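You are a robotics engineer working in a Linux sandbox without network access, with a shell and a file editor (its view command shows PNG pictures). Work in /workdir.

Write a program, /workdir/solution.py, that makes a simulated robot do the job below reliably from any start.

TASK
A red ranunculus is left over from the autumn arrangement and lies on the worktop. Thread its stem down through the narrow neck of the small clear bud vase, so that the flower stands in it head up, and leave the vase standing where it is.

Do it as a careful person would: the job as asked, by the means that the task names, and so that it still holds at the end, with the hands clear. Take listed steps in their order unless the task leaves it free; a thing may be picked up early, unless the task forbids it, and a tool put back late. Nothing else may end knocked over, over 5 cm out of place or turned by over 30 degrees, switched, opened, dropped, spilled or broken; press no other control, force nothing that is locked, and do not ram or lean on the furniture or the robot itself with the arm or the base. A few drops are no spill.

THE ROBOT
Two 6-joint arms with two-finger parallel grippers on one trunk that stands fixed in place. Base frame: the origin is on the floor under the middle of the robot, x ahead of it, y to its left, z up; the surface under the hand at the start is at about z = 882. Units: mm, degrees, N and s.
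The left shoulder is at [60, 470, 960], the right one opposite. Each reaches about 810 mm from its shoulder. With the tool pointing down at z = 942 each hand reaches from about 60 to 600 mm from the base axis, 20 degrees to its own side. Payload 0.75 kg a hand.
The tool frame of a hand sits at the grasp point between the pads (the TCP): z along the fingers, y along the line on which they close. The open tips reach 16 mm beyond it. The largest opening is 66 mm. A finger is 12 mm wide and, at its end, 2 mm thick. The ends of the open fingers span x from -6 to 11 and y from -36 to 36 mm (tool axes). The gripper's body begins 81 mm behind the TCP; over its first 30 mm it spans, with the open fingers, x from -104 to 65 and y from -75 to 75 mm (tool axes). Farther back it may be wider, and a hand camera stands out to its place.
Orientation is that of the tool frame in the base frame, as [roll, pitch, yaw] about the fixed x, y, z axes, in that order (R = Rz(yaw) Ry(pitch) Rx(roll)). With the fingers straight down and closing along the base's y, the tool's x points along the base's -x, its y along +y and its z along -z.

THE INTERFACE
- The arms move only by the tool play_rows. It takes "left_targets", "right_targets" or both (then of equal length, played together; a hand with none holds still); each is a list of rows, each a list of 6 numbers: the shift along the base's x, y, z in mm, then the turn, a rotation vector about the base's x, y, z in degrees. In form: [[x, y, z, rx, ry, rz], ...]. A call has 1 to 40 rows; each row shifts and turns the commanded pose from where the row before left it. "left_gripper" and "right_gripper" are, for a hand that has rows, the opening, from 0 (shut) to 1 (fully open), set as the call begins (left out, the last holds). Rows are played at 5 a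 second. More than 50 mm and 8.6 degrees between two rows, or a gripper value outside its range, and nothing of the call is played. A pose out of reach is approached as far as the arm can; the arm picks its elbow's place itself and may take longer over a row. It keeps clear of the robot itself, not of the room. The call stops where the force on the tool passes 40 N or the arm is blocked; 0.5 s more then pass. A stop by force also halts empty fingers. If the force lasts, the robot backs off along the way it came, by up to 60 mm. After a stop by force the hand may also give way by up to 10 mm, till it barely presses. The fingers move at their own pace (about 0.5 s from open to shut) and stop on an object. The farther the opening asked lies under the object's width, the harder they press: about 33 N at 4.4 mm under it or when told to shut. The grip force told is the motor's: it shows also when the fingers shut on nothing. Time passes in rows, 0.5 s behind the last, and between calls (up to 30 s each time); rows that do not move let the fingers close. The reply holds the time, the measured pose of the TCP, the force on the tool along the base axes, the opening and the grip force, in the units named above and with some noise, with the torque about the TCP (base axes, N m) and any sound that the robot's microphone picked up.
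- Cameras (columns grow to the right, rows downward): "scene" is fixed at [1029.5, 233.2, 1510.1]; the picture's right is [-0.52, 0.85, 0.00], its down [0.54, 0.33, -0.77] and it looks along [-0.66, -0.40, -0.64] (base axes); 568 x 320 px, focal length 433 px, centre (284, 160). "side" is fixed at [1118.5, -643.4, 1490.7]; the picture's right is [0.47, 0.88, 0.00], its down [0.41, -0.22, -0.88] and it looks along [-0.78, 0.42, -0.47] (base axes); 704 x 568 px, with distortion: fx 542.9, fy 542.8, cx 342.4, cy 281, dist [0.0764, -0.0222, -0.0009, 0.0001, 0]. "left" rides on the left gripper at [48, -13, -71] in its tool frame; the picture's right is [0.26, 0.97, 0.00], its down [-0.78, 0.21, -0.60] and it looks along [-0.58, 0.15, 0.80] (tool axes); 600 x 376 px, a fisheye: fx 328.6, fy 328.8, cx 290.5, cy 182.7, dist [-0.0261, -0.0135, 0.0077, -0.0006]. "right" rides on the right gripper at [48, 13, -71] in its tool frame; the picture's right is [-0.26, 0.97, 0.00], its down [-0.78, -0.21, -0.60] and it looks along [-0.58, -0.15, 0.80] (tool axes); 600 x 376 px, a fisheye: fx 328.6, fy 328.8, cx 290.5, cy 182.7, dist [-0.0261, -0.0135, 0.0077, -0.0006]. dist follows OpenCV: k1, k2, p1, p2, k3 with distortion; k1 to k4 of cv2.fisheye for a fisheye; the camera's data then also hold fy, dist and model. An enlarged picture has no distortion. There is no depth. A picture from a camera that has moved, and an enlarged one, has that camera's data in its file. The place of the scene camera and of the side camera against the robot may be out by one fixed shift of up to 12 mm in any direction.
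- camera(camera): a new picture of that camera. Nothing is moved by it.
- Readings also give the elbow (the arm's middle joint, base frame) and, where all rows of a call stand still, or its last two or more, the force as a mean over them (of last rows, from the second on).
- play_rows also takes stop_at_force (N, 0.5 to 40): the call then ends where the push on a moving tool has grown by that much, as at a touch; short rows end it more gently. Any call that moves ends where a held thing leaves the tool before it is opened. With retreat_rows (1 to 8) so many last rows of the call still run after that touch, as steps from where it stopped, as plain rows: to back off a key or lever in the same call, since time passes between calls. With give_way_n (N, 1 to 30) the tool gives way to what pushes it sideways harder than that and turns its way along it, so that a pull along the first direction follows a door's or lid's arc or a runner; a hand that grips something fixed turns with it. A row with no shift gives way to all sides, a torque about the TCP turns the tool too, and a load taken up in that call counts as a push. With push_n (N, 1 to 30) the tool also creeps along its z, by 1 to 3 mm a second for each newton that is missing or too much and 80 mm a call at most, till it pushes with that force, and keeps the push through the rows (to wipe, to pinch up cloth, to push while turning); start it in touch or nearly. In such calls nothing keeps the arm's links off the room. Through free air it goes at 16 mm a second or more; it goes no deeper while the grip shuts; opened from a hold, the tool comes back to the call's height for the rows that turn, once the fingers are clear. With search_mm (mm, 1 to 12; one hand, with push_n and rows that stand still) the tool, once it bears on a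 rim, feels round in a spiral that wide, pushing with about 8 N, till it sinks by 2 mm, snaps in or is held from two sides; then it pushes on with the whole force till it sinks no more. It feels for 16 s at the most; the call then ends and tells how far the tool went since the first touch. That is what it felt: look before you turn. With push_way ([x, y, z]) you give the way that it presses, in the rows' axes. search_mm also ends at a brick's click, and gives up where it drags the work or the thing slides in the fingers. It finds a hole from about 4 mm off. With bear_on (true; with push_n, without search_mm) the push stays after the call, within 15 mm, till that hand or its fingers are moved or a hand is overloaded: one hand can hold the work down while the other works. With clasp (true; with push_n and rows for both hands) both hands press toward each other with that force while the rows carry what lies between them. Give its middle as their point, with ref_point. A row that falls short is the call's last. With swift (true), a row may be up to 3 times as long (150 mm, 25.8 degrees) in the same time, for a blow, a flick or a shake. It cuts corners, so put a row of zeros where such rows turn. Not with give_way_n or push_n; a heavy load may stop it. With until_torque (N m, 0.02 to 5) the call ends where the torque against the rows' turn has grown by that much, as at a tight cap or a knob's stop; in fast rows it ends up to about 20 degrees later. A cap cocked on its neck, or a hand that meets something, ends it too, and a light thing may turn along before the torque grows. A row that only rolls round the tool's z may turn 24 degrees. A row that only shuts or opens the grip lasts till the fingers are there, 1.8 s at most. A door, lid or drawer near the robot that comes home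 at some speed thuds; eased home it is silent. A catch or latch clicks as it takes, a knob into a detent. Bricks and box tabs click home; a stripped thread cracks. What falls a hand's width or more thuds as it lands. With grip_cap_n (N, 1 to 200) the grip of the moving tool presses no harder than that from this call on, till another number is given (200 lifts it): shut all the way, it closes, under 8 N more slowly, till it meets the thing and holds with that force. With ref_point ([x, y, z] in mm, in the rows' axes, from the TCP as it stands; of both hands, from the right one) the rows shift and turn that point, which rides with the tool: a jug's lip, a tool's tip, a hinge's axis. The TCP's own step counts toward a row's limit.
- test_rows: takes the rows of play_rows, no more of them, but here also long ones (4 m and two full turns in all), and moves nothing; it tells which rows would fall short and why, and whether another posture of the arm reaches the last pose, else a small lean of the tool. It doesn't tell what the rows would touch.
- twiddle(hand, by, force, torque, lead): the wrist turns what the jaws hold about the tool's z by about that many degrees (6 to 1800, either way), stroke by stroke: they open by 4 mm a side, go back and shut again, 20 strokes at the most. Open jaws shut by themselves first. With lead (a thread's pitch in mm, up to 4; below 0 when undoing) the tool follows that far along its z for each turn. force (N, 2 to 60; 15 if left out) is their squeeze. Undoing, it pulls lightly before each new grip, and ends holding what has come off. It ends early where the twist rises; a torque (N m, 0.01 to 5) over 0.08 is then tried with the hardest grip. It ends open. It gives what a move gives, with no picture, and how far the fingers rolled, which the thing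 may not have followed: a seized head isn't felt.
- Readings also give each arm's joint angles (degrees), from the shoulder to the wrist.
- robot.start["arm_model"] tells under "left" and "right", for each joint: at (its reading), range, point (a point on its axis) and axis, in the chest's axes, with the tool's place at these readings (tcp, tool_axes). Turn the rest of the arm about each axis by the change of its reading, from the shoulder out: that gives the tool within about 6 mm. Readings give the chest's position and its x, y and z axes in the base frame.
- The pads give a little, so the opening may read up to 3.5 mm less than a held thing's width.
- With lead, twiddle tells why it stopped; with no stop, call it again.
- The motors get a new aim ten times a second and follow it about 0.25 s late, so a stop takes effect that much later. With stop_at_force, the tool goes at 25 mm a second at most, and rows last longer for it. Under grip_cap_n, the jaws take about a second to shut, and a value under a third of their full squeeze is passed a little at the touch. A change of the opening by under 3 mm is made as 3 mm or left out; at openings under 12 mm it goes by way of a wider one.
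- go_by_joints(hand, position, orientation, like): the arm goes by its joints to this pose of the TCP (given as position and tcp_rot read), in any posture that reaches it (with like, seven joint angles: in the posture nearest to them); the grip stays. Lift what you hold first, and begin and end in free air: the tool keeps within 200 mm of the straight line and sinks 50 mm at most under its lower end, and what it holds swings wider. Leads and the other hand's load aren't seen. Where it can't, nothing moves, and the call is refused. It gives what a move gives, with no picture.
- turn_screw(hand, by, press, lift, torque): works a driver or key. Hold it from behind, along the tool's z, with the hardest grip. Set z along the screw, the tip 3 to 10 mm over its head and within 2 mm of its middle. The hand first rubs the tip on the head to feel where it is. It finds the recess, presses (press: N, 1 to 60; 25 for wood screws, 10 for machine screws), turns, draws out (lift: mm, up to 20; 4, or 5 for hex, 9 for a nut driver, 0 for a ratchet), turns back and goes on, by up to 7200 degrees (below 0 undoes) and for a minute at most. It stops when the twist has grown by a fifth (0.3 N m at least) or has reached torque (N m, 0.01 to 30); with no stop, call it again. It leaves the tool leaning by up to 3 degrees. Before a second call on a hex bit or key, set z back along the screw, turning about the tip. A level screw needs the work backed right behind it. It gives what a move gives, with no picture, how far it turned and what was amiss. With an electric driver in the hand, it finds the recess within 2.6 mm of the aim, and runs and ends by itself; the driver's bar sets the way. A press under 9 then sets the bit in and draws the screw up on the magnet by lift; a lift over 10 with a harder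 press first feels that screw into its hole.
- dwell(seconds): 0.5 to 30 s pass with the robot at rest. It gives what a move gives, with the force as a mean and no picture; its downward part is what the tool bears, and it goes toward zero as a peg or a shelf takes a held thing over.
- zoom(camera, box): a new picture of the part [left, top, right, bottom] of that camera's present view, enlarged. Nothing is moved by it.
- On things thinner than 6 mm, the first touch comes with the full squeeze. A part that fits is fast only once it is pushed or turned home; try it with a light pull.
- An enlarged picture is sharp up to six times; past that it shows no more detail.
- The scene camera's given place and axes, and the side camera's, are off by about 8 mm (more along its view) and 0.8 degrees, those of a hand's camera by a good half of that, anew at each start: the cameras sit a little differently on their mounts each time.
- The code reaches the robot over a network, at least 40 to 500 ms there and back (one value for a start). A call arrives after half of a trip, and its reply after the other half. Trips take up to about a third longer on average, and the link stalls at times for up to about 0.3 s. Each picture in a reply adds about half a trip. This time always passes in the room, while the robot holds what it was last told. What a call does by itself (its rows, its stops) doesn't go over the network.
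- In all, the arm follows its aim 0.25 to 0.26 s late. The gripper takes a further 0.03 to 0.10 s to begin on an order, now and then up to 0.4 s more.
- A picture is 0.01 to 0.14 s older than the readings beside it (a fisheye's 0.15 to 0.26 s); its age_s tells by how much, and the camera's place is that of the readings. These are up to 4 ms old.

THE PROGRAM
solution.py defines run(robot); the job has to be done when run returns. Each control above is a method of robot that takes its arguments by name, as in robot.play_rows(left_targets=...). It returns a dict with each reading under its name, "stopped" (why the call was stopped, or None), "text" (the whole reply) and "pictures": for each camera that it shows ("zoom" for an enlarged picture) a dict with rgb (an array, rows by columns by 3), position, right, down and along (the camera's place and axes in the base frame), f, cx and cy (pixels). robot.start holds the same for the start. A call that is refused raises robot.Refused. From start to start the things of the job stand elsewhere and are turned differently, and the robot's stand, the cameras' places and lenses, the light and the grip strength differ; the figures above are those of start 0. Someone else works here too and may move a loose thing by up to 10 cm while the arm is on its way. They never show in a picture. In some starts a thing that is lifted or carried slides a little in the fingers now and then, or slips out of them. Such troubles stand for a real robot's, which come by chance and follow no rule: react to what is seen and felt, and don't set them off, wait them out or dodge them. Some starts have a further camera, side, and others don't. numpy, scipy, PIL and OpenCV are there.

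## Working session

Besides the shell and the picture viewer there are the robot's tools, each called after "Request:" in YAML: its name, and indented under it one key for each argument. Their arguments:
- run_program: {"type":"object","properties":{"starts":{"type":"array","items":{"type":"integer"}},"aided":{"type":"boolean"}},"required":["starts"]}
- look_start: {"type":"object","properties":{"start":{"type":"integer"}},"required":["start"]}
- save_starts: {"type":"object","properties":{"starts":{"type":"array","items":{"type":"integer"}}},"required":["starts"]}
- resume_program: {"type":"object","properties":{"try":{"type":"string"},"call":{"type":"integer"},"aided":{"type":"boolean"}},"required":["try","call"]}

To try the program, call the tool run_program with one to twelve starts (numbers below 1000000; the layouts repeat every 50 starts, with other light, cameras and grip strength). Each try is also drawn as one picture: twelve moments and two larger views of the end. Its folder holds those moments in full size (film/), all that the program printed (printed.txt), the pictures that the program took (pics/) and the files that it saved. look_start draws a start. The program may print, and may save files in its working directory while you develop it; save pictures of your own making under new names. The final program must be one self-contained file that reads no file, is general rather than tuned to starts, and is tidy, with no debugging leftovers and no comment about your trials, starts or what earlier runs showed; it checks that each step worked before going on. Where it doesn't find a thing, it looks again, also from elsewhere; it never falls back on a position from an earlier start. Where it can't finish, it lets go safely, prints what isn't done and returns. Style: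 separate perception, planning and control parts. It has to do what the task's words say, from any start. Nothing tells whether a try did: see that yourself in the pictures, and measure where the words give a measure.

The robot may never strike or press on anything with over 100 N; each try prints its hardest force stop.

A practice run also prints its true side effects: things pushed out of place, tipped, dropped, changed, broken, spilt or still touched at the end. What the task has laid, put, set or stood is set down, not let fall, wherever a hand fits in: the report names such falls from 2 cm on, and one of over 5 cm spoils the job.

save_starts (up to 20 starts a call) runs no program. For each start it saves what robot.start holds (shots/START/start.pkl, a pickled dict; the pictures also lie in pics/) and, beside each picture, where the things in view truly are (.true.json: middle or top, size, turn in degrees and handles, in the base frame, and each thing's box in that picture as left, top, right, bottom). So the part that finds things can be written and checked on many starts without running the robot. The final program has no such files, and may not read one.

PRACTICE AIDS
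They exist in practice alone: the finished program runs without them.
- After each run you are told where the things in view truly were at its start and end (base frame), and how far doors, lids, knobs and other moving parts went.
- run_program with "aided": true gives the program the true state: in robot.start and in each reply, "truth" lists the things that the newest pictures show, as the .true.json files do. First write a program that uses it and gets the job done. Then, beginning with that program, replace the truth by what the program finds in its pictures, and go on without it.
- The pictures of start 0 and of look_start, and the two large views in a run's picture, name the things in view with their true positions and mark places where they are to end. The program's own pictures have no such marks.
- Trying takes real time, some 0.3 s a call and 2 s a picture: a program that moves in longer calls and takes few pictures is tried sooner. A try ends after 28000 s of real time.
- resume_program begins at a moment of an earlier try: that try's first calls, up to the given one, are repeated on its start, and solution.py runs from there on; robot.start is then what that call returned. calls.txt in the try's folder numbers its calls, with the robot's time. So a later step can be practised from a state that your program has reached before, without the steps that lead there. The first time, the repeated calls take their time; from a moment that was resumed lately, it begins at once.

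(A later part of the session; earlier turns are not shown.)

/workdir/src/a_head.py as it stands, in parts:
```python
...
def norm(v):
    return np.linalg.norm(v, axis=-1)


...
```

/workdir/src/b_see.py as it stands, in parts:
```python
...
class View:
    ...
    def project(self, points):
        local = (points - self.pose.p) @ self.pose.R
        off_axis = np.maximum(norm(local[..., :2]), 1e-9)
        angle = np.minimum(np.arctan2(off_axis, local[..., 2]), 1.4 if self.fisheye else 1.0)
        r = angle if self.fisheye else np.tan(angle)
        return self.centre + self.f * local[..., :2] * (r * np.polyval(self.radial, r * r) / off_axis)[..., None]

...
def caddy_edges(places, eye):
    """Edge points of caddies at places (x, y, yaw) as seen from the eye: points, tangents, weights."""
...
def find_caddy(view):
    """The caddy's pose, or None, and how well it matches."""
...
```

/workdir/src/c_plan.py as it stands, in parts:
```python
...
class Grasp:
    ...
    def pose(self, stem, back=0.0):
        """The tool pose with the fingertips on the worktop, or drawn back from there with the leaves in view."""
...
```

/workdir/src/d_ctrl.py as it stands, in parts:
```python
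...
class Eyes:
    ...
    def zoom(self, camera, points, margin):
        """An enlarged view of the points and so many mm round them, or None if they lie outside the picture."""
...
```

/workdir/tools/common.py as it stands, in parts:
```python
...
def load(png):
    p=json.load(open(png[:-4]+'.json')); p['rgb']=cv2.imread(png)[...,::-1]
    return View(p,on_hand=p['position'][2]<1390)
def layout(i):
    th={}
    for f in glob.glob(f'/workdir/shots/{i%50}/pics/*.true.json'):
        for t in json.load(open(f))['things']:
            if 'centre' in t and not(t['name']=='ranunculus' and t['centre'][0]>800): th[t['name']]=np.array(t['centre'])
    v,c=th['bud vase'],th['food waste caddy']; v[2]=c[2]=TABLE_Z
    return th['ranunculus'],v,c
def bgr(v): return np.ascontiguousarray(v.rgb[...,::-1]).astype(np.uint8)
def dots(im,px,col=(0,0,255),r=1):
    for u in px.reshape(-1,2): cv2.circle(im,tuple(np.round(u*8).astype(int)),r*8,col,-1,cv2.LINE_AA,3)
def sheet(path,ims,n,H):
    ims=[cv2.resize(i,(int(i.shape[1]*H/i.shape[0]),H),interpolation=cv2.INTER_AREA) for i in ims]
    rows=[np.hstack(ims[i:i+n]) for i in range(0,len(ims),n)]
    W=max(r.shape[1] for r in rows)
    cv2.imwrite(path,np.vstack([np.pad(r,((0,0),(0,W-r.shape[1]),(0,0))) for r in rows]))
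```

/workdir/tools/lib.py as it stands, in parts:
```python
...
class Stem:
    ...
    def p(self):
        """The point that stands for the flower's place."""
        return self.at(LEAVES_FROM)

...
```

Request:
resume_program:
  try: "018_start12"
  call: 59
  aided: true

```text
start 12: the program ran to its end; ended at 105 s after 2 calls; force stops 0; side effects: bud vase was pushed out of place; stem is still touched; picture: runs/019_start12/film.png
truly, at the start (base frame, mm): ranunculus middle [460.0, -81.0, 893.0], turned 115.0 degrees; bud vase top [344.0, 77.0, 892.0], turned -104.0 degrees; food waste caddy handle middle [386.0, 250.0, 1033.0], turned to -94.0 degrees (shut -94.0, open 94.0); food waste caddy lid middle [481.0, 250.0, 1075.0], turned to -0.0 degrees (shut 0.0, open 108.0); bud vase middle [344.0, 77.0, 955.0], turned -104.0 degrees; food waste caddy middle [480.0, 250.0, 974.0], turned 90.0 degrees
truly, at the end (base frame, mm): ranunculus middle [309.0, 48.0, 1022.0], turned 13.0 degrees; bud vase top [322.0, 48.0, 895.0], turned -167.0 degrees; bud vase middle [316.0, 52.0, 957.0], turned -167.0 degrees; food waste caddy handle middle [386.0, 250.0, 1033.0], turned to -94.0 degrees (shut -94.0, open 94.0); food waste caddy lid middle [481.0, 250.0, 1075.0], turned to -0.0 degrees (shut 0.0, open 108.0); food waste caddy middle [480.0, 250.0, 974.0], turned 90.0 degrees
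truly, parts that move: food waste caddy handle turns from -94 (shut) to 94 (open) degrees: -94 at the start, -94 to -94 on the way, -94 at the end; food waste caddy lid turns from 0 (shut) to 108 (open) degrees: -0 at the start, -0 to -0 on the way, -0 at the end; leaf mist bottle trigger turns from 0 (shut) to 20 (open) degrees: -0 at the start, -0 to -0 on the way, -0 at the end
{'name': 'ranunculus', 'centre': [309.0, 48.0, 1022.0], 'size': [46.0, 49.0, 190.0], 'yaw': 14.0, 'tilt': 12, 'foot_top_z': [922.0, 1122.0]}
{'name': 'bud vase', 'top': [322.0, 48.0, 895.0], 'size': [47.0, 47.0], 'yaw': -167.0}
{'name': 'bud vase', 'centre': [316.0, 52.0, 957.0], 'size': [69.0, 69.0, 150.0], 'yaw': -167.0, 'tilt': 6, 'foot_top_z': [877.0, 1037.0]}
{'right_position': [308.9, 22.9, 1063.0], 'right_tcp_rot': [-113.6, -74.8, -32.6], 'right_width': 50.0, 'right_joint angles': [77.4, 14.2, 0.0, 106.3, -112.6, 47.0, -39.2], 'right_contact_force': [5.3, 14.2, -3.1]}
```

```bash
cd /workdir; ls runs/019_start12/pics runs/019_start12/film; cat tools/cat.py
```

```text
runs/019_start12/film:
00_0s.png
01_13s.png
02_18s.png
03_30s.png
04_36s.png
05_49s.png
06_60s.png
07_72s.png
08_77s.png
09_89s.png
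10_95s.png
11_105s.png

runs/019_start12/pics:
077_side.json
077_side.png
078_zoom.json
078_zoom.png
import cv2,sys,numpy as np
out=sys.argv[1]; n=int(sys.argv[2]); H=int(sys.argv[3])
ims=[cv2.imread(f) for f in sys.argv[4:]]
ims=[cv2.resize(i,(int(i.shape[1]*H/i.shape[0]),H),interpolation=cv2.INTER_AREA) for i in ims]
rows=[np.hstack(ims[i:i+n]) for i in range(0,len(ims),n)]
W=max(r.shape[1] for r in rows)
cv2.imwrite(out,np.vstack([np.pad(r,((0,0),(0,W-r.shape[1]),(0,0))) for r in rows]))
```

View /workdir/runs/019_start12/film.png

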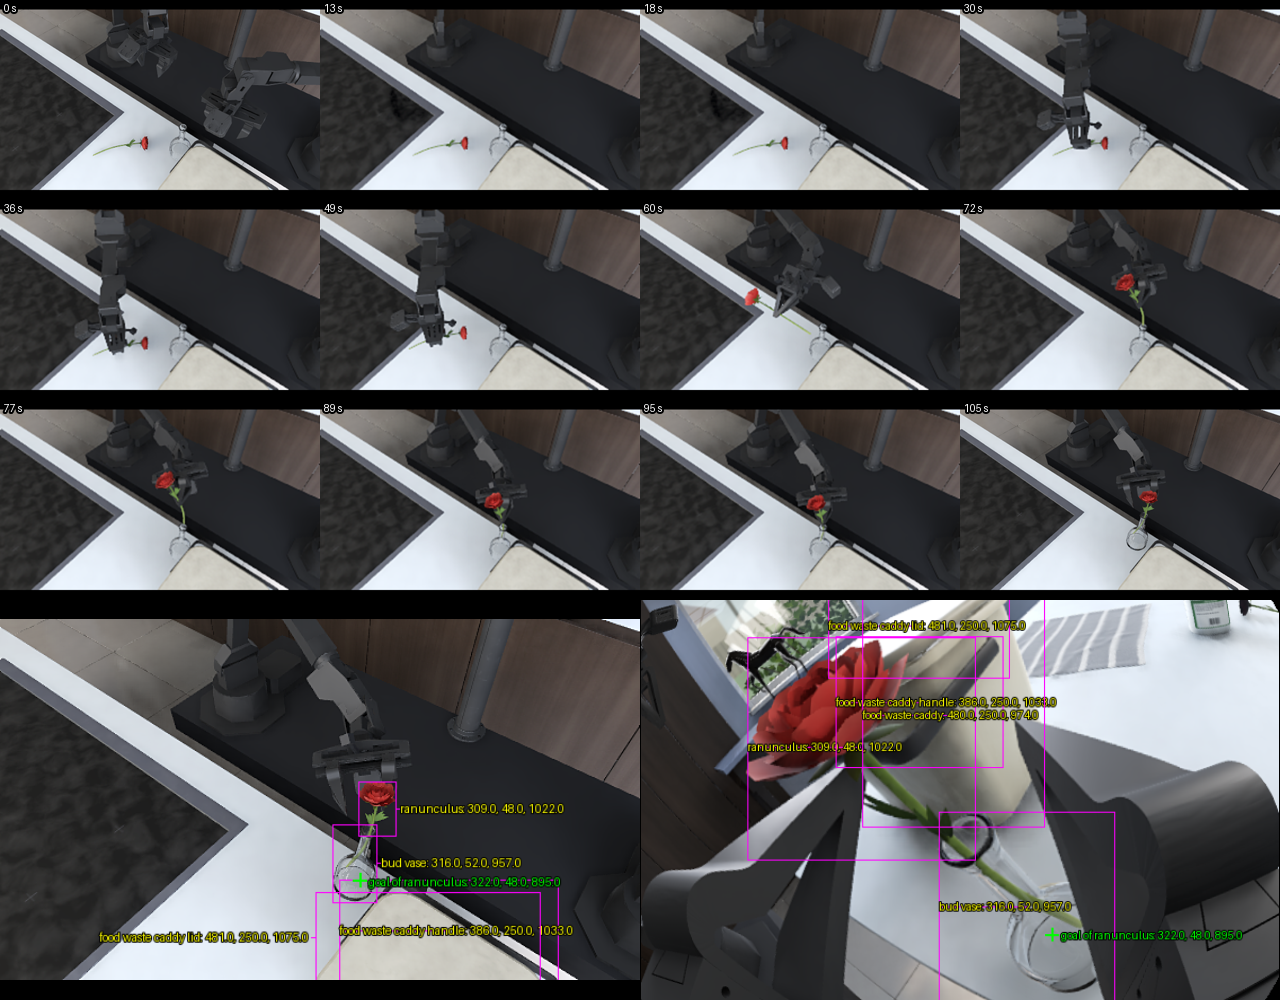

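```bash
cd /workdir; cat > solution.py <<'EOF'
import numpy as np
def show(robot, tag):
    r = robot.camera(camera="right")
    r2 = robot.zoom(camera="scene", box=[250,120,390,280])
    print(tag, [(t["name"][:4], t["centre"], t.get("tilt")) for t in r2.get("truth", []) if "centre" in t and any(k in str(t.get("name")) for k in ("vase","ranun"))])
def run(robot):
    print({k: robot.start[k] for k in ("right_position","right_tcp_rot","right_width")})
    show(robot, "0")
    for o in (14,22,32,50):
        robot.play_rows(right_targets=[[0]*6]*2, right_gripper=o/66)
        show(robot, o)
EOF
```

```text
(no output)
```

Request:
resume_program:
  try: "018_start12"
  call: 54
  aided: true

```text
start 12: the program ran to its end; ended at 106 s after 14 calls; force stops 0; side effects: none; picture: runs/020_start12/film.png
truly, at the start (base frame, mm): ranunculus middle [460.0, -81.0, 893.0], turned 115.0 degrees; bud vase top [344.0, 77.0, 892.0], turned -104.0 degrees; food waste caddy handle middle [386.0, 250.0, 1033.0], turned to -94.0 degrees (shut -94.0, open 94.0); food waste caddy lid middle [481.0, 250.0, 1075.0], turned to -0.0 degrees (shut 0.0, open 108.0); bud vase middle [344.0, 77.0, 955.0], turned -104.0 degrees; food waste caddy middle [480.0, 250.0, 974.0], turned 90.0 degrees
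truly, at the end (base frame, mm): ranunculus middle [343.0, 70.0, 998.0], turned -3.0 degrees; bud vase top [344.0, 77.0, 892.0], turned -104.0 degrees; bud vase middle [344.0, 77.0, 955.0], turned -104.0 degrees; food waste caddy handle middle [386.0, 250.0, 1033.0], turned to -94.0 degrees (shut -94.0, open 94.0); food waste caddy lid middle [481.0, 250.0, 1075.0], turned to -0.0 degrees (shut 0.0, open 108.0); food waste caddy middle [480.0, 250.0, 974.0], turned 90.0 degrees
truly, parts that move: food waste caddy handle turns from -94 (shut) to 94 (open) degrees: -94 at the start, -94 to -94 on the way, -94 at the end; food waste caddy lid turns from 0 (shut) to 108 (open) degrees: -0 at the start, -0 to -0 on the way, -0 at the end; leaf mist bottle trigger turns from 0 (shut) to 20 (open) degrees: -0 at the start, -0 to -0 on the way, -0 at the end
{'right_position': [352.8, 57.0, 1047.4], 'right_tcp_rot': [-113.8, -74.4, -32.1], 'right_width': 1.1}
0 [('ranu', [350.0, 66.0, 1050.0], 7), ('bud ', [344.0, 77.0, 955.0], 0)]
14 [('ranu', [349.0, 67.0, 1039.0], 8), ('bud ', [344.0, 77.0, 955.0], 0)]
22 [('ranu', [349.0, 66.0, 1035.0], 8), ('bud ', [344.0, 77.0, 955.0], 0)]
32 [('ranu', [343.0, 70.0, 998.0], 8), ('bud ', [344.0, 77.0, 955.0], 0)]
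50 [('ranu', [343.0, 70.0, 998.0], 8), ('bud ', [344.0, 77.0, 955.0], 0)]
```

```bash
cd /workdir; python3 tools/cat.py /tmp/a.png 4 330 runs/020_start12/pics/*.png; ls runs/020_start12/pics/*.png
```

```text
runs/020_start12/pics/071_right.png
runs/020_start12/pics/072_zoom.png
runs/020_start12/pics/074_right.png
runs/020_start12/pics/075_zoom.png
runs/020_start12/pics/078_right.png
runs/020_start12/pics/079_zoom.png
runs/020_start12/pics/081_right.png
runs/020_start12/pics/082_zoom.png
runs/020_start12/pics/084_right.png
runs/020_start12/pics/085_zoom.png
```

View /tmp/a.png

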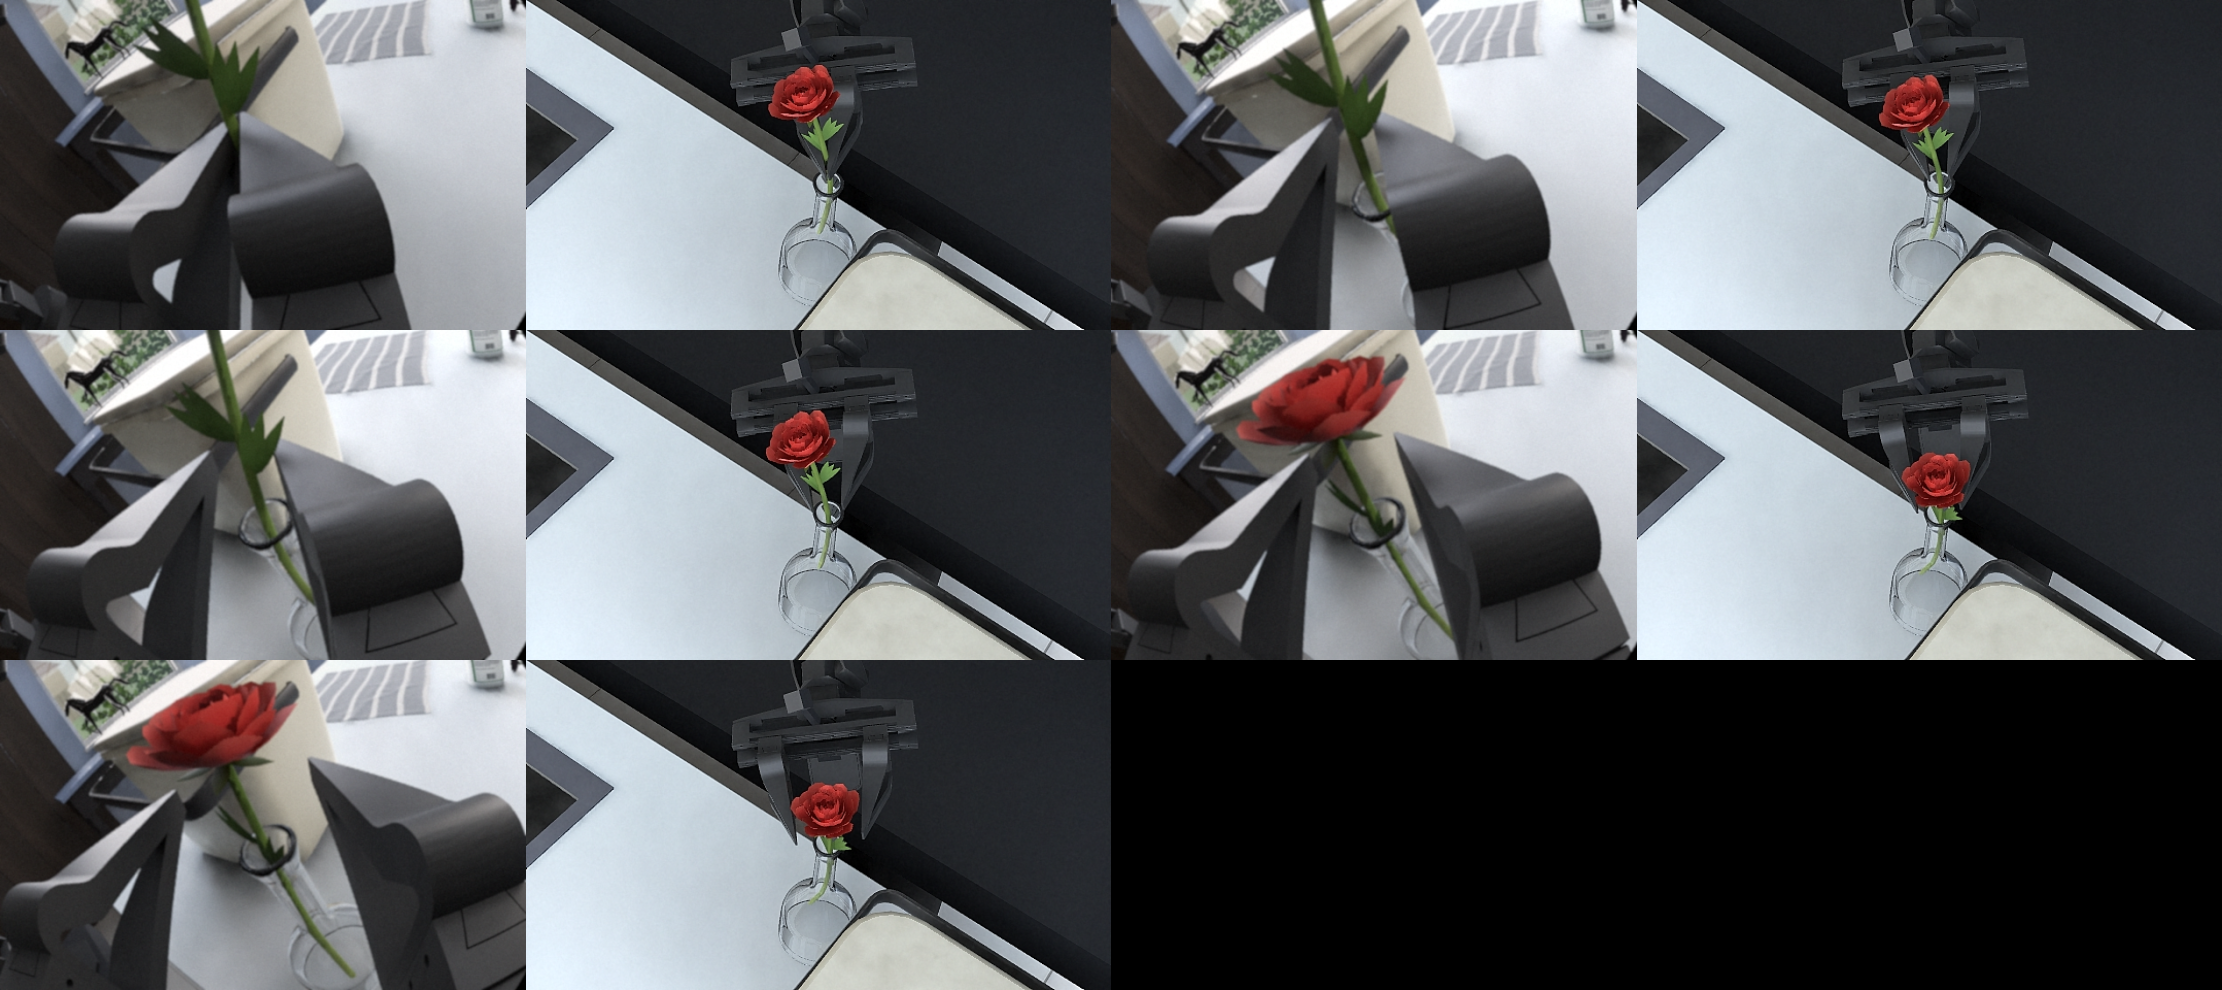

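```bash
cd /workdir; cat > solution.py <<'EOF'
import numpy as np
def show(robot, tag):
    r = robot.camera(camera="right")
    r2 = robot.zoom(camera="scene", box=[250,120,390,280])
    print(tag, [(t["name"][:4], t["centre"], t.get("tilt")) for t in r2.get("truth", []) if "centre" in t and any(k in str(t.get("name")) for k in ("vase","ranun"))])
def run(robot):
    print({k: robot.start[k] for k in ("right_position","right_tcp_rot","right_width")})
    show(robot, "0")
EOF
```

```text
(no output)
```

Request:
resume_program:
  try: "018_start12"
  call: 58
  aided: true

```text
start 12: the program ran to its end; ended at 102 s after 2 calls; force stops 0; side effects: stem is still touched; picture: runs/021_start12/film.png
truly, at the start (base frame, mm): ranunculus middle [460.0, -81.0, 893.0], turned 115.0 degrees; bud vase top [344.0, 77.0, 892.0], turned -104.0 degrees; food waste caddy handle middle [386.0, 250.0, 1033.0], turned to -94.0 degrees (shut -94.0, open 94.0); food waste caddy lid middle [481.0, 250.0, 1075.0], turned to -0.0 degrees (shut 0.0, open 108.0); bud vase middle [344.0, 77.0, 955.0], turned -104.0 degrees; food waste caddy middle [480.0, 250.0, 974.0], turned 90.0 degrees
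truly, at the end (base frame, mm): ranunculus middle [341.0, 74.0, 1002.0], turned 5.0 degrees; bud vase top [344.0, 78.0, 893.0], turned -104.0 degrees; bud vase middle [342.0, 80.0, 956.0], turned -104.0 degrees; food waste caddy handle middle [386.0, 250.0, 1033.0], turned to -94.0 degrees (shut -94.0, open 94.0); food waste caddy lid middle [481.0, 250.0, 1075.0], turned to -0.0 degrees (shut 0.0, open 108.0); food waste caddy middle [480.0, 250.0, 974.0], turned 90.0 degrees
truly, parts that move: food waste caddy handle turns from -94 (shut) to 94 (open) degrees: -94 at the start, -94 to -94 on the way, -94 at the end; food waste caddy lid turns from 0 (shut) to 108 (open) degrees: -0 at the start, -0 to -0 on the way, -0 at the end
{'right_position': [352.6, 56.6, 1044.9], 'right_tcp_rot': [-114.8, -74.8, -31.4], 'right_width': 50.0}
0 [('ranu', [341.0, 74.0, 1002.0], 12), ('bud ', [342.0, 80.0, 956.0], 3)]
```

Request:
resume_program:
  try: "018_start12"
  call: 57
  aided: true

```text
start 12: the program ran to its end; ended at 101 s after 2 calls; force stops 0; side effects: stem is still touched; picture: runs/022_start12/film.png
truly, at the start (base frame, mm): ranunculus middle [460.0, -81.0, 893.0], turned 115.0 degrees; bud vase top [344.0, 77.0, 892.0], turned -104.0 degrees; food waste caddy handle middle [386.0, 250.0, 1033.0], turned to -94.0 degrees (shut -94.0, open 94.0); food waste caddy lid middle [481.0, 250.0, 1075.0], turned to -0.0 degrees (shut 0.0, open 108.0); bud vase middle [344.0, 77.0, 955.0], turned -104.0 degrees; food waste caddy middle [480.0, 250.0, 974.0], turned 90.0 degrees
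truly, at the end (base frame, mm): ranunculus middle [345.0, 70.0, 1000.0], turned 7.0 degrees; bud vase top [344.0, 77.0, 892.0], turned -104.0 degrees; bud vase middle [344.0, 78.0, 955.0], turned -104.0 degrees; food waste caddy handle middle [386.0, 250.0, 1033.0], turned to -94.0 degrees (shut -94.0, open 94.0); food waste caddy lid middle [481.0, 250.0, 1075.0], turned to -0.0 degrees (shut 0.0, open 108.0); food waste caddy middle [480.0, 250.0, 974.0], turned 90.0 degrees
truly, parts that move: food waste caddy handle turns from -94 (shut) to 94 (open) degrees: -94 at the start, -94 to -94 on the way, -94 at the end; food waste caddy lid turns from 0 (shut) to 108 (open) degrees: -0 at the start, -0 to -0 on the way, -0 at the end
{'right_position': [352.4, 57.0, 1045.7], 'right_tcp_rot': [-113.7, -74.7, -32.3], 'right_width': 32.0}
0 [('ranu', [345.0, 70.0, 1000.0], 10), ('bud ', [344.0, 78.0, 955.0], 1)]
```

```bash
cd /workdir; python3 tools/cat.py /tmp/a.png 2 480 runs/022_start12/pics/*.png runs/021_start12/pics/*.png
```

```text
(no output)
```

View /tmp/a.png

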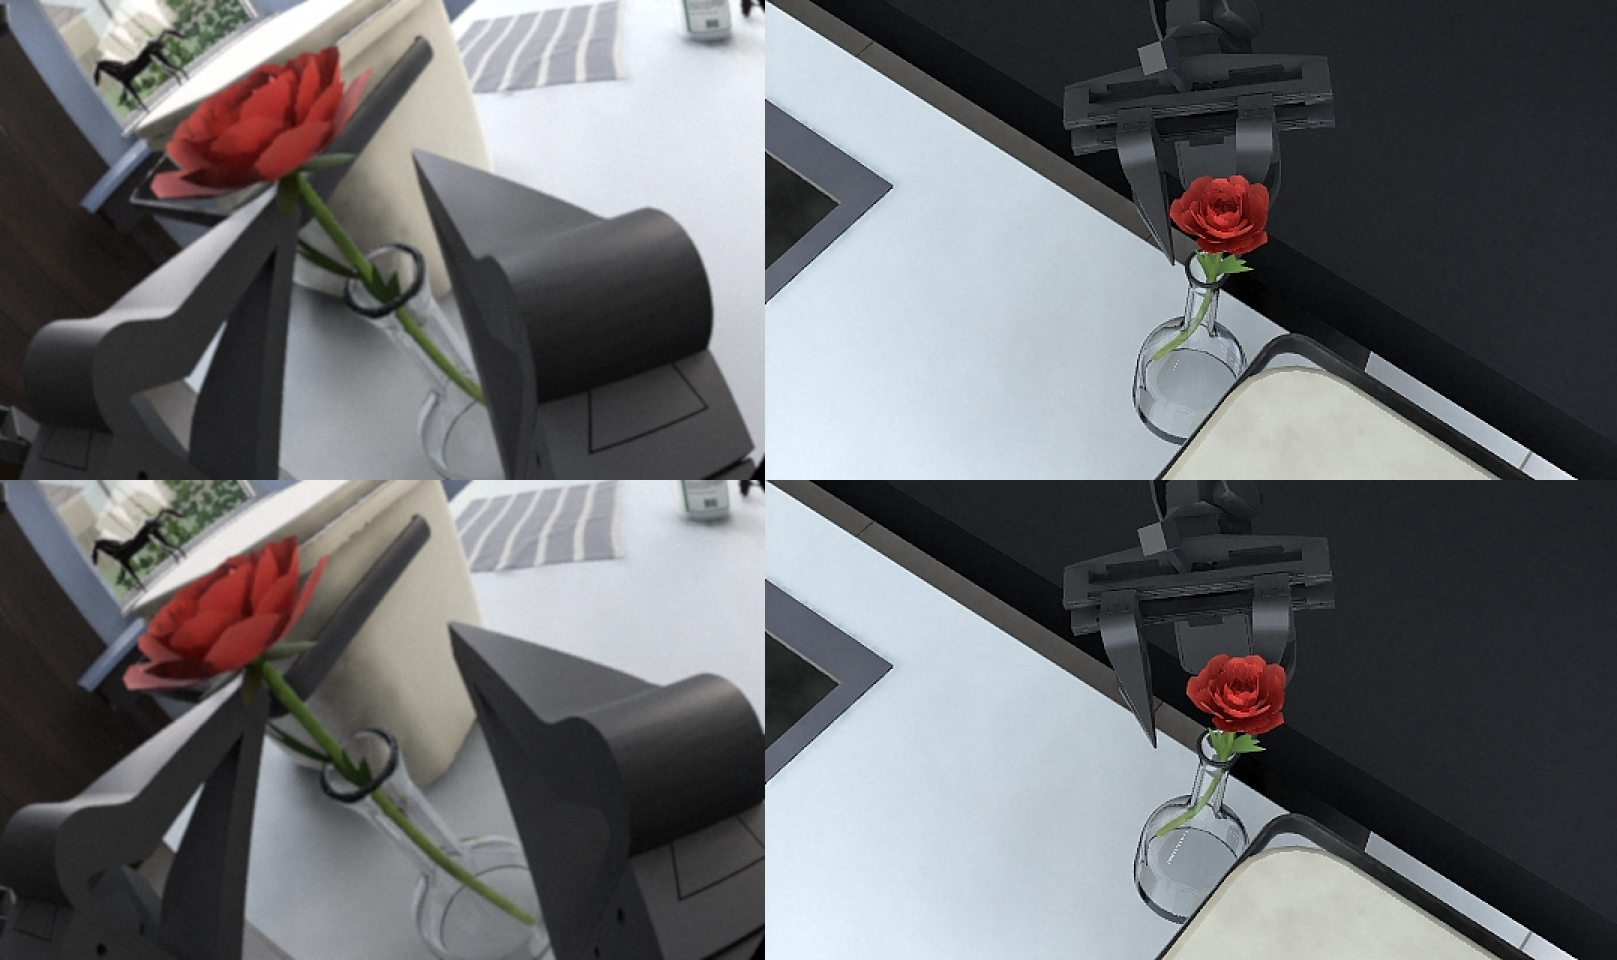

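```bash
cd /workdir; cat > solution.py <<'EOF'
import numpy as np
def show(robot, tag):
    r2 = robot.camera(camera="right")
    print(tag, np.round(r2["right_position"],0), [(t["name"][:4], t["centre"], t.get("tilt")) for t in r2.get("truth", []) if "centre" in t and any(k in str(t.get("name")) for k in ("vase","ranun"))])
def run(robot):
    show(robot, "0")
    robot.play_rows(right_targets=[[0]*6]*2, right_gripper=1.0)
    show(robot, "open")
    for k in range(3):
        robot.play_rows(right_targets=[[0,0,-4,0,0,0]]*2)
        show(robot, "down")
    for k in range(3):
        robot.play_rows(right_targets=[[-4,-3,0,0,0,0]]*3)
        show(robot, "back")
EOF
```

```text
(no output)
```

Request:
resume_program:
  try: "018_start12"
  call: 57
  aided: true

```text
start 12: the program crashed; ended at 100 s after 1 calls; force stops 0; side effects: stem is still touched; picture: runs/023_start12/film.png
truly, at the start (base frame, mm): ranunculus middle [460.0, -81.0, 893.0], turned 115.0 degrees; bud vase top [344.0, 77.0, 892.0], turned -104.0 degrees; food waste caddy handle middle [386.0, 250.0, 1033.0], turned to -94.0 degrees (shut -94.0, open 94.0); food waste caddy lid middle [481.0, 250.0, 1075.0], turned to -0.0 degrees (shut 0.0, open 108.0); bud vase middle [344.0, 77.0, 955.0], turned -104.0 degrees; food waste caddy middle [480.0, 250.0, 974.0], turned 90.0 degrees
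truly, at the end (base frame, mm): ranunculus middle [345.0, 70.0, 1000.0], turned 7.0 degrees; bud vase top [344.0, 77.0, 892.0], turned -104.0 degrees; bud vase middle [344.0, 78.0, 955.0], turned -104.0 degrees; food waste caddy handle middle [386.0, 250.0, 1033.0], turned to -94.0 degrees (shut -94.0, open 94.0); food waste caddy lid middle [481.0, 250.0, 1075.0], turned to -0.0 degrees (shut 0.0, open 108.0); food waste caddy middle [480.0, 250.0, 974.0], turned 90.0 degrees
truly, parts that move: food waste caddy handle turns from -94 (shut) to 94 (open) degrees: -94 at the start, -94 to -94 on the way, -94 at the end; food waste caddy lid turns from 0 (shut) to 108 (open) degrees: -0 at the start, -0 to -0 on the way, -0 at the end
Traceback (most recent call last):
  File "solution.py", line 6, in run
    show(robot, "0")
    ~~~~^^^^^^^^^^^^
  File "solution.py", line 4, in show
    print(tag, np.round(r2["right_position"],0), [(t["name"][:4], t["centre"], t.get("tilt")) for t in r2.get("truth", []) if "centre" in t and any(k in str(t.get("name")) for k in ("vase","ranun"))])
                        ~~^^^^^^^^^^^^^^^^^^
KeyError: 'right_position'
```

```bash
cd /workdir; cat > solution.py <<'EOF'
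import numpy as np
def show(robot, tag, r):
    r2 = robot.camera(camera="right")
    print(tag, np.round(r["right_position"],0), [(t["name"][:4], t["centre"], t.get("tilt")) for t in r2.get("truth", []) if "centre" in t and any(k in str(t.get("name")) for k in ("vase","ranun"))])
def run(robot):
    show(robot, "0", robot.start)
    show(robot, "open", robot.play_rows(right_targets=[[0]*6]*2, right_gripper=1.0))
    for k in range(3):
        show(robot, "down", robot.play_rows(right_targets=[[0,0,-4,0,0,0]]*2))
    for k in range(3):
        show(robot, "back", robot.play_rows(right_targets=[[-4,-3,0,0,0,0]]*3))
EOF
```

```text
(no output)
```

Request:
resume_program:
  try: "018_start12"
  call: 57
  aided: true

```text
start 12: the program ran to its end; ended at 114 s after 15 calls; force stops 0; side effects: none; picture: runs/024_start12/film.png
truly, at the start (base frame, mm): ranunculus middle [460.0, -81.0, 893.0], turned 115.0 degrees; bud vase top [344.0, 77.0, 892.0], turned -104.0 degrees; food waste caddy handle middle [386.0, 250.0, 1033.0], turned to -94.0 degrees (shut -94.0, open 94.0); food waste caddy lid middle [481.0, 250.0, 1075.0], turned to -0.0 degrees (shut 0.0, open 108.0); bud vase middle [344.0, 77.0, 955.0], turned -104.0 degrees; food waste caddy middle [480.0, 250.0, 974.0], turned 90.0 degrees
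truly, at the end (base frame, mm): ranunculus middle [338.0, 72.0, 999.0], turned -51.0 degrees; bud vase top [344.0, 77.0, 892.0], turned -104.0 degrees; bud vase middle [344.0, 77.0, 955.0], turned -104.0 degrees; food waste caddy handle middle [386.0, 250.0, 1033.0], turned to -94.0 degrees (shut -94.0, open 94.0); food waste caddy middle [480.0, 250.0, 974.0], turned 90.0 degrees; food waste caddy lid middle [481.0, 250.0, 1075.0], turned to -0.0 degrees (shut 0.0, open 108.0)
truly, parts that move: food waste caddy handle turns from -94 (shut) to 94 (open) degrees: -94 at the start, -94 to -94 on the way, -94 at the end; food waste caddy lid turns from 0 (shut) to 108 (open) degrees: -0 at the start, -0 to -0 on the way, -0 at the end
0 [ 352.   57. 1046.] [('ranu', [345.0, 70.0, 1000.0], 10), ('bud ', [344.0, 78.0, 955.0], 1)]
open [ 352.   57. 1045.] [('ranu', [338.0, 72.0, 999.0], 9), ('bud ', [344.0, 77.0, 955.0], 0)]
down [ 352.   58. 1039.] [('ranu', [338.0, 72.0, 999.0], 9), ('bud ', [344.0, 77.0, 955.0], 0)]
down [ 352.   57. 1031.] [('ranu', [338.0, 72.0, 999.0], 9), ('bud ', [344.0, 77.0, 955.0], 0)]
down [ 352.   57. 1023.] [('ranu', [338.0, 72.0, 999.0], 9), ('bud ', [344.0, 77.0, 955.0], 0)]
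back [ 341.   50. 1005.] [('ranu', [338.0, 72.0, 999.0], 9), ('bud ', [344.0, 77.0, 955.0], 0)]
back [ 328.   43. 1003.] [('ranu', [338.0, 72.0, 999.0], 9), ('bud ', [344.0, 77.0, 955.0], 0)]
back [ 317.   33. 1004.] [('ranu', [338.0, 72.0, 999.0], 9), ('bud ', [344.0, 77.0, 955.0], 0)]
```

```bash
cd /workdir; cat tools/common.py; ls tools shots | head -80 | tr '\n' ' '; ls shots/3 shots/3/pics; ls runs | tr '\n' ' '
```

```text
import sys,json,glob,pickle,cv2,os,numpy as np
sys.path.insert(0,'/workdir')
src=''.join(open(f'/workdir/src/{n}.py').read() for n in ('a_head','b_see','c_plan','d_ctrl'))
open('/workdir/tools/lib.py','w').write(src)
from lib import *
np.set_printoptions(linewidth=200,suppress=True,precision=2)
def load(png):
    p=json.load(open(png[:-4]+'.json')); p['rgb']=cv2.imread(png)[...,::-1]
    return View(p,on_hand=p['position'][2]<1390)
def layout(i):
    th={}
    for f in glob.glob(f'/workdir/shots/{i%50}/pics/*.true.json'):
        for t in json.load(open(f))['things']:
            if 'centre' in t and not(t['name']=='ranunculus' and t['centre'][0]>800): th[t['name']]=np.array(t['centre'])
    v,c=th['bud vase'],th['food waste caddy']; v[2]=c[2]=TABLE_Z
    return th['ranunculus'],v,c
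def bgr(v): return np.ascontiguousarray(v.rgb[...,::-1]).astype(np.uint8)
def dots(im,px,col=(0,0,255),r=1):
    for u in px.reshape(-1,2): cv2.circle(im,tuple(np.round(u*8).astype(int)),r*8,col,-1,cv2.LINE_AA,3)
def sheet(path,ims,n,H):
    ims=[cv2.resize(i,(int(i.shape[1]*H/i.shape[0]),H),interpolation=cv2.INTER_AREA) for i in ims]
    rows=[np.hstack(ims[i:i+n]) for i in range(0,len(ims),n)]
    W=max(r.shape[1] for r in rows)
    cv2.imwrite(path,np.vstack([np.pad(r,((0,0),(0,W-r.shape[1]),(0,0))) for r in rows]))
shots: 0 1 10 11 12 13 14 15 16 17 18 19 2 20 21 22 23 24 25 26 27 28 29 3 30 31 32 33 34 35 36 37 38 39 4 5 6 7 8 9  tools: build.sh cat.py common.py feas.py hand.py lib.py log.py mont.py summ.py t1.py t2.py t3.py t4.py t5.py t6.py t7.py t8.py t9.py tri.py shots/3:
pics
start.pkl

shots/3/pics:
000_left.json
000_left.png
000_left.true.json
000_right.json
000_right.png
000_right.true.json
000_scene.json
000_scene.png
000_scene.true.json
000_side.json
000_side.png
000_side.true.json
003_start5 004_start0 005_start0 005_start5 006_start5 007_start5 008_start0 008_start14 008_start16 009_start29 010_start24 010_start5 011_start0 011_start12 011_start2 011_start25 011_start4 011_start5 012_start4 013_start0 014_start2 015_start2 016_start2 017_start2 018_start0 018_start12 018_start2 018_start25 018_start3 018_start4 019_start12 020_start12 021_start12 022_start12 023_start12 024_start12 
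```

```bash
cd /workdir; cat > tools/t10.py <<'EOF'
from common import *
ims=[]
for i in range(40):
    v=load(f'/workdir/shots/{i}/pics/000_scene.png'); f,vs,c=layout(i)
    cad,score=find_caddy(v)
    err=norm((cad.p-c)[:2])
    im=bgr(v)
    pl=np.r_[cad.p[:2],np.arctan2(cad.R[1,0],cad.R[0,0])]
    pts,_,w=caddy_edges(pl[None],v.pose.p)
    dots(im,v.project(pts[0][w[0]>0]),(0,0,255) if err>70 else (0,200,0),2)
    cv2.putText(im,f'{i} {score:.2f} {err:.0f}',(5,25),0,0.9,(0,255,255),2)
    ims.append(im)
sheet('/tmp/a.png',ims,6,190)
EOF
cd tools; python3 t10.py
```

```text
(no output)
```

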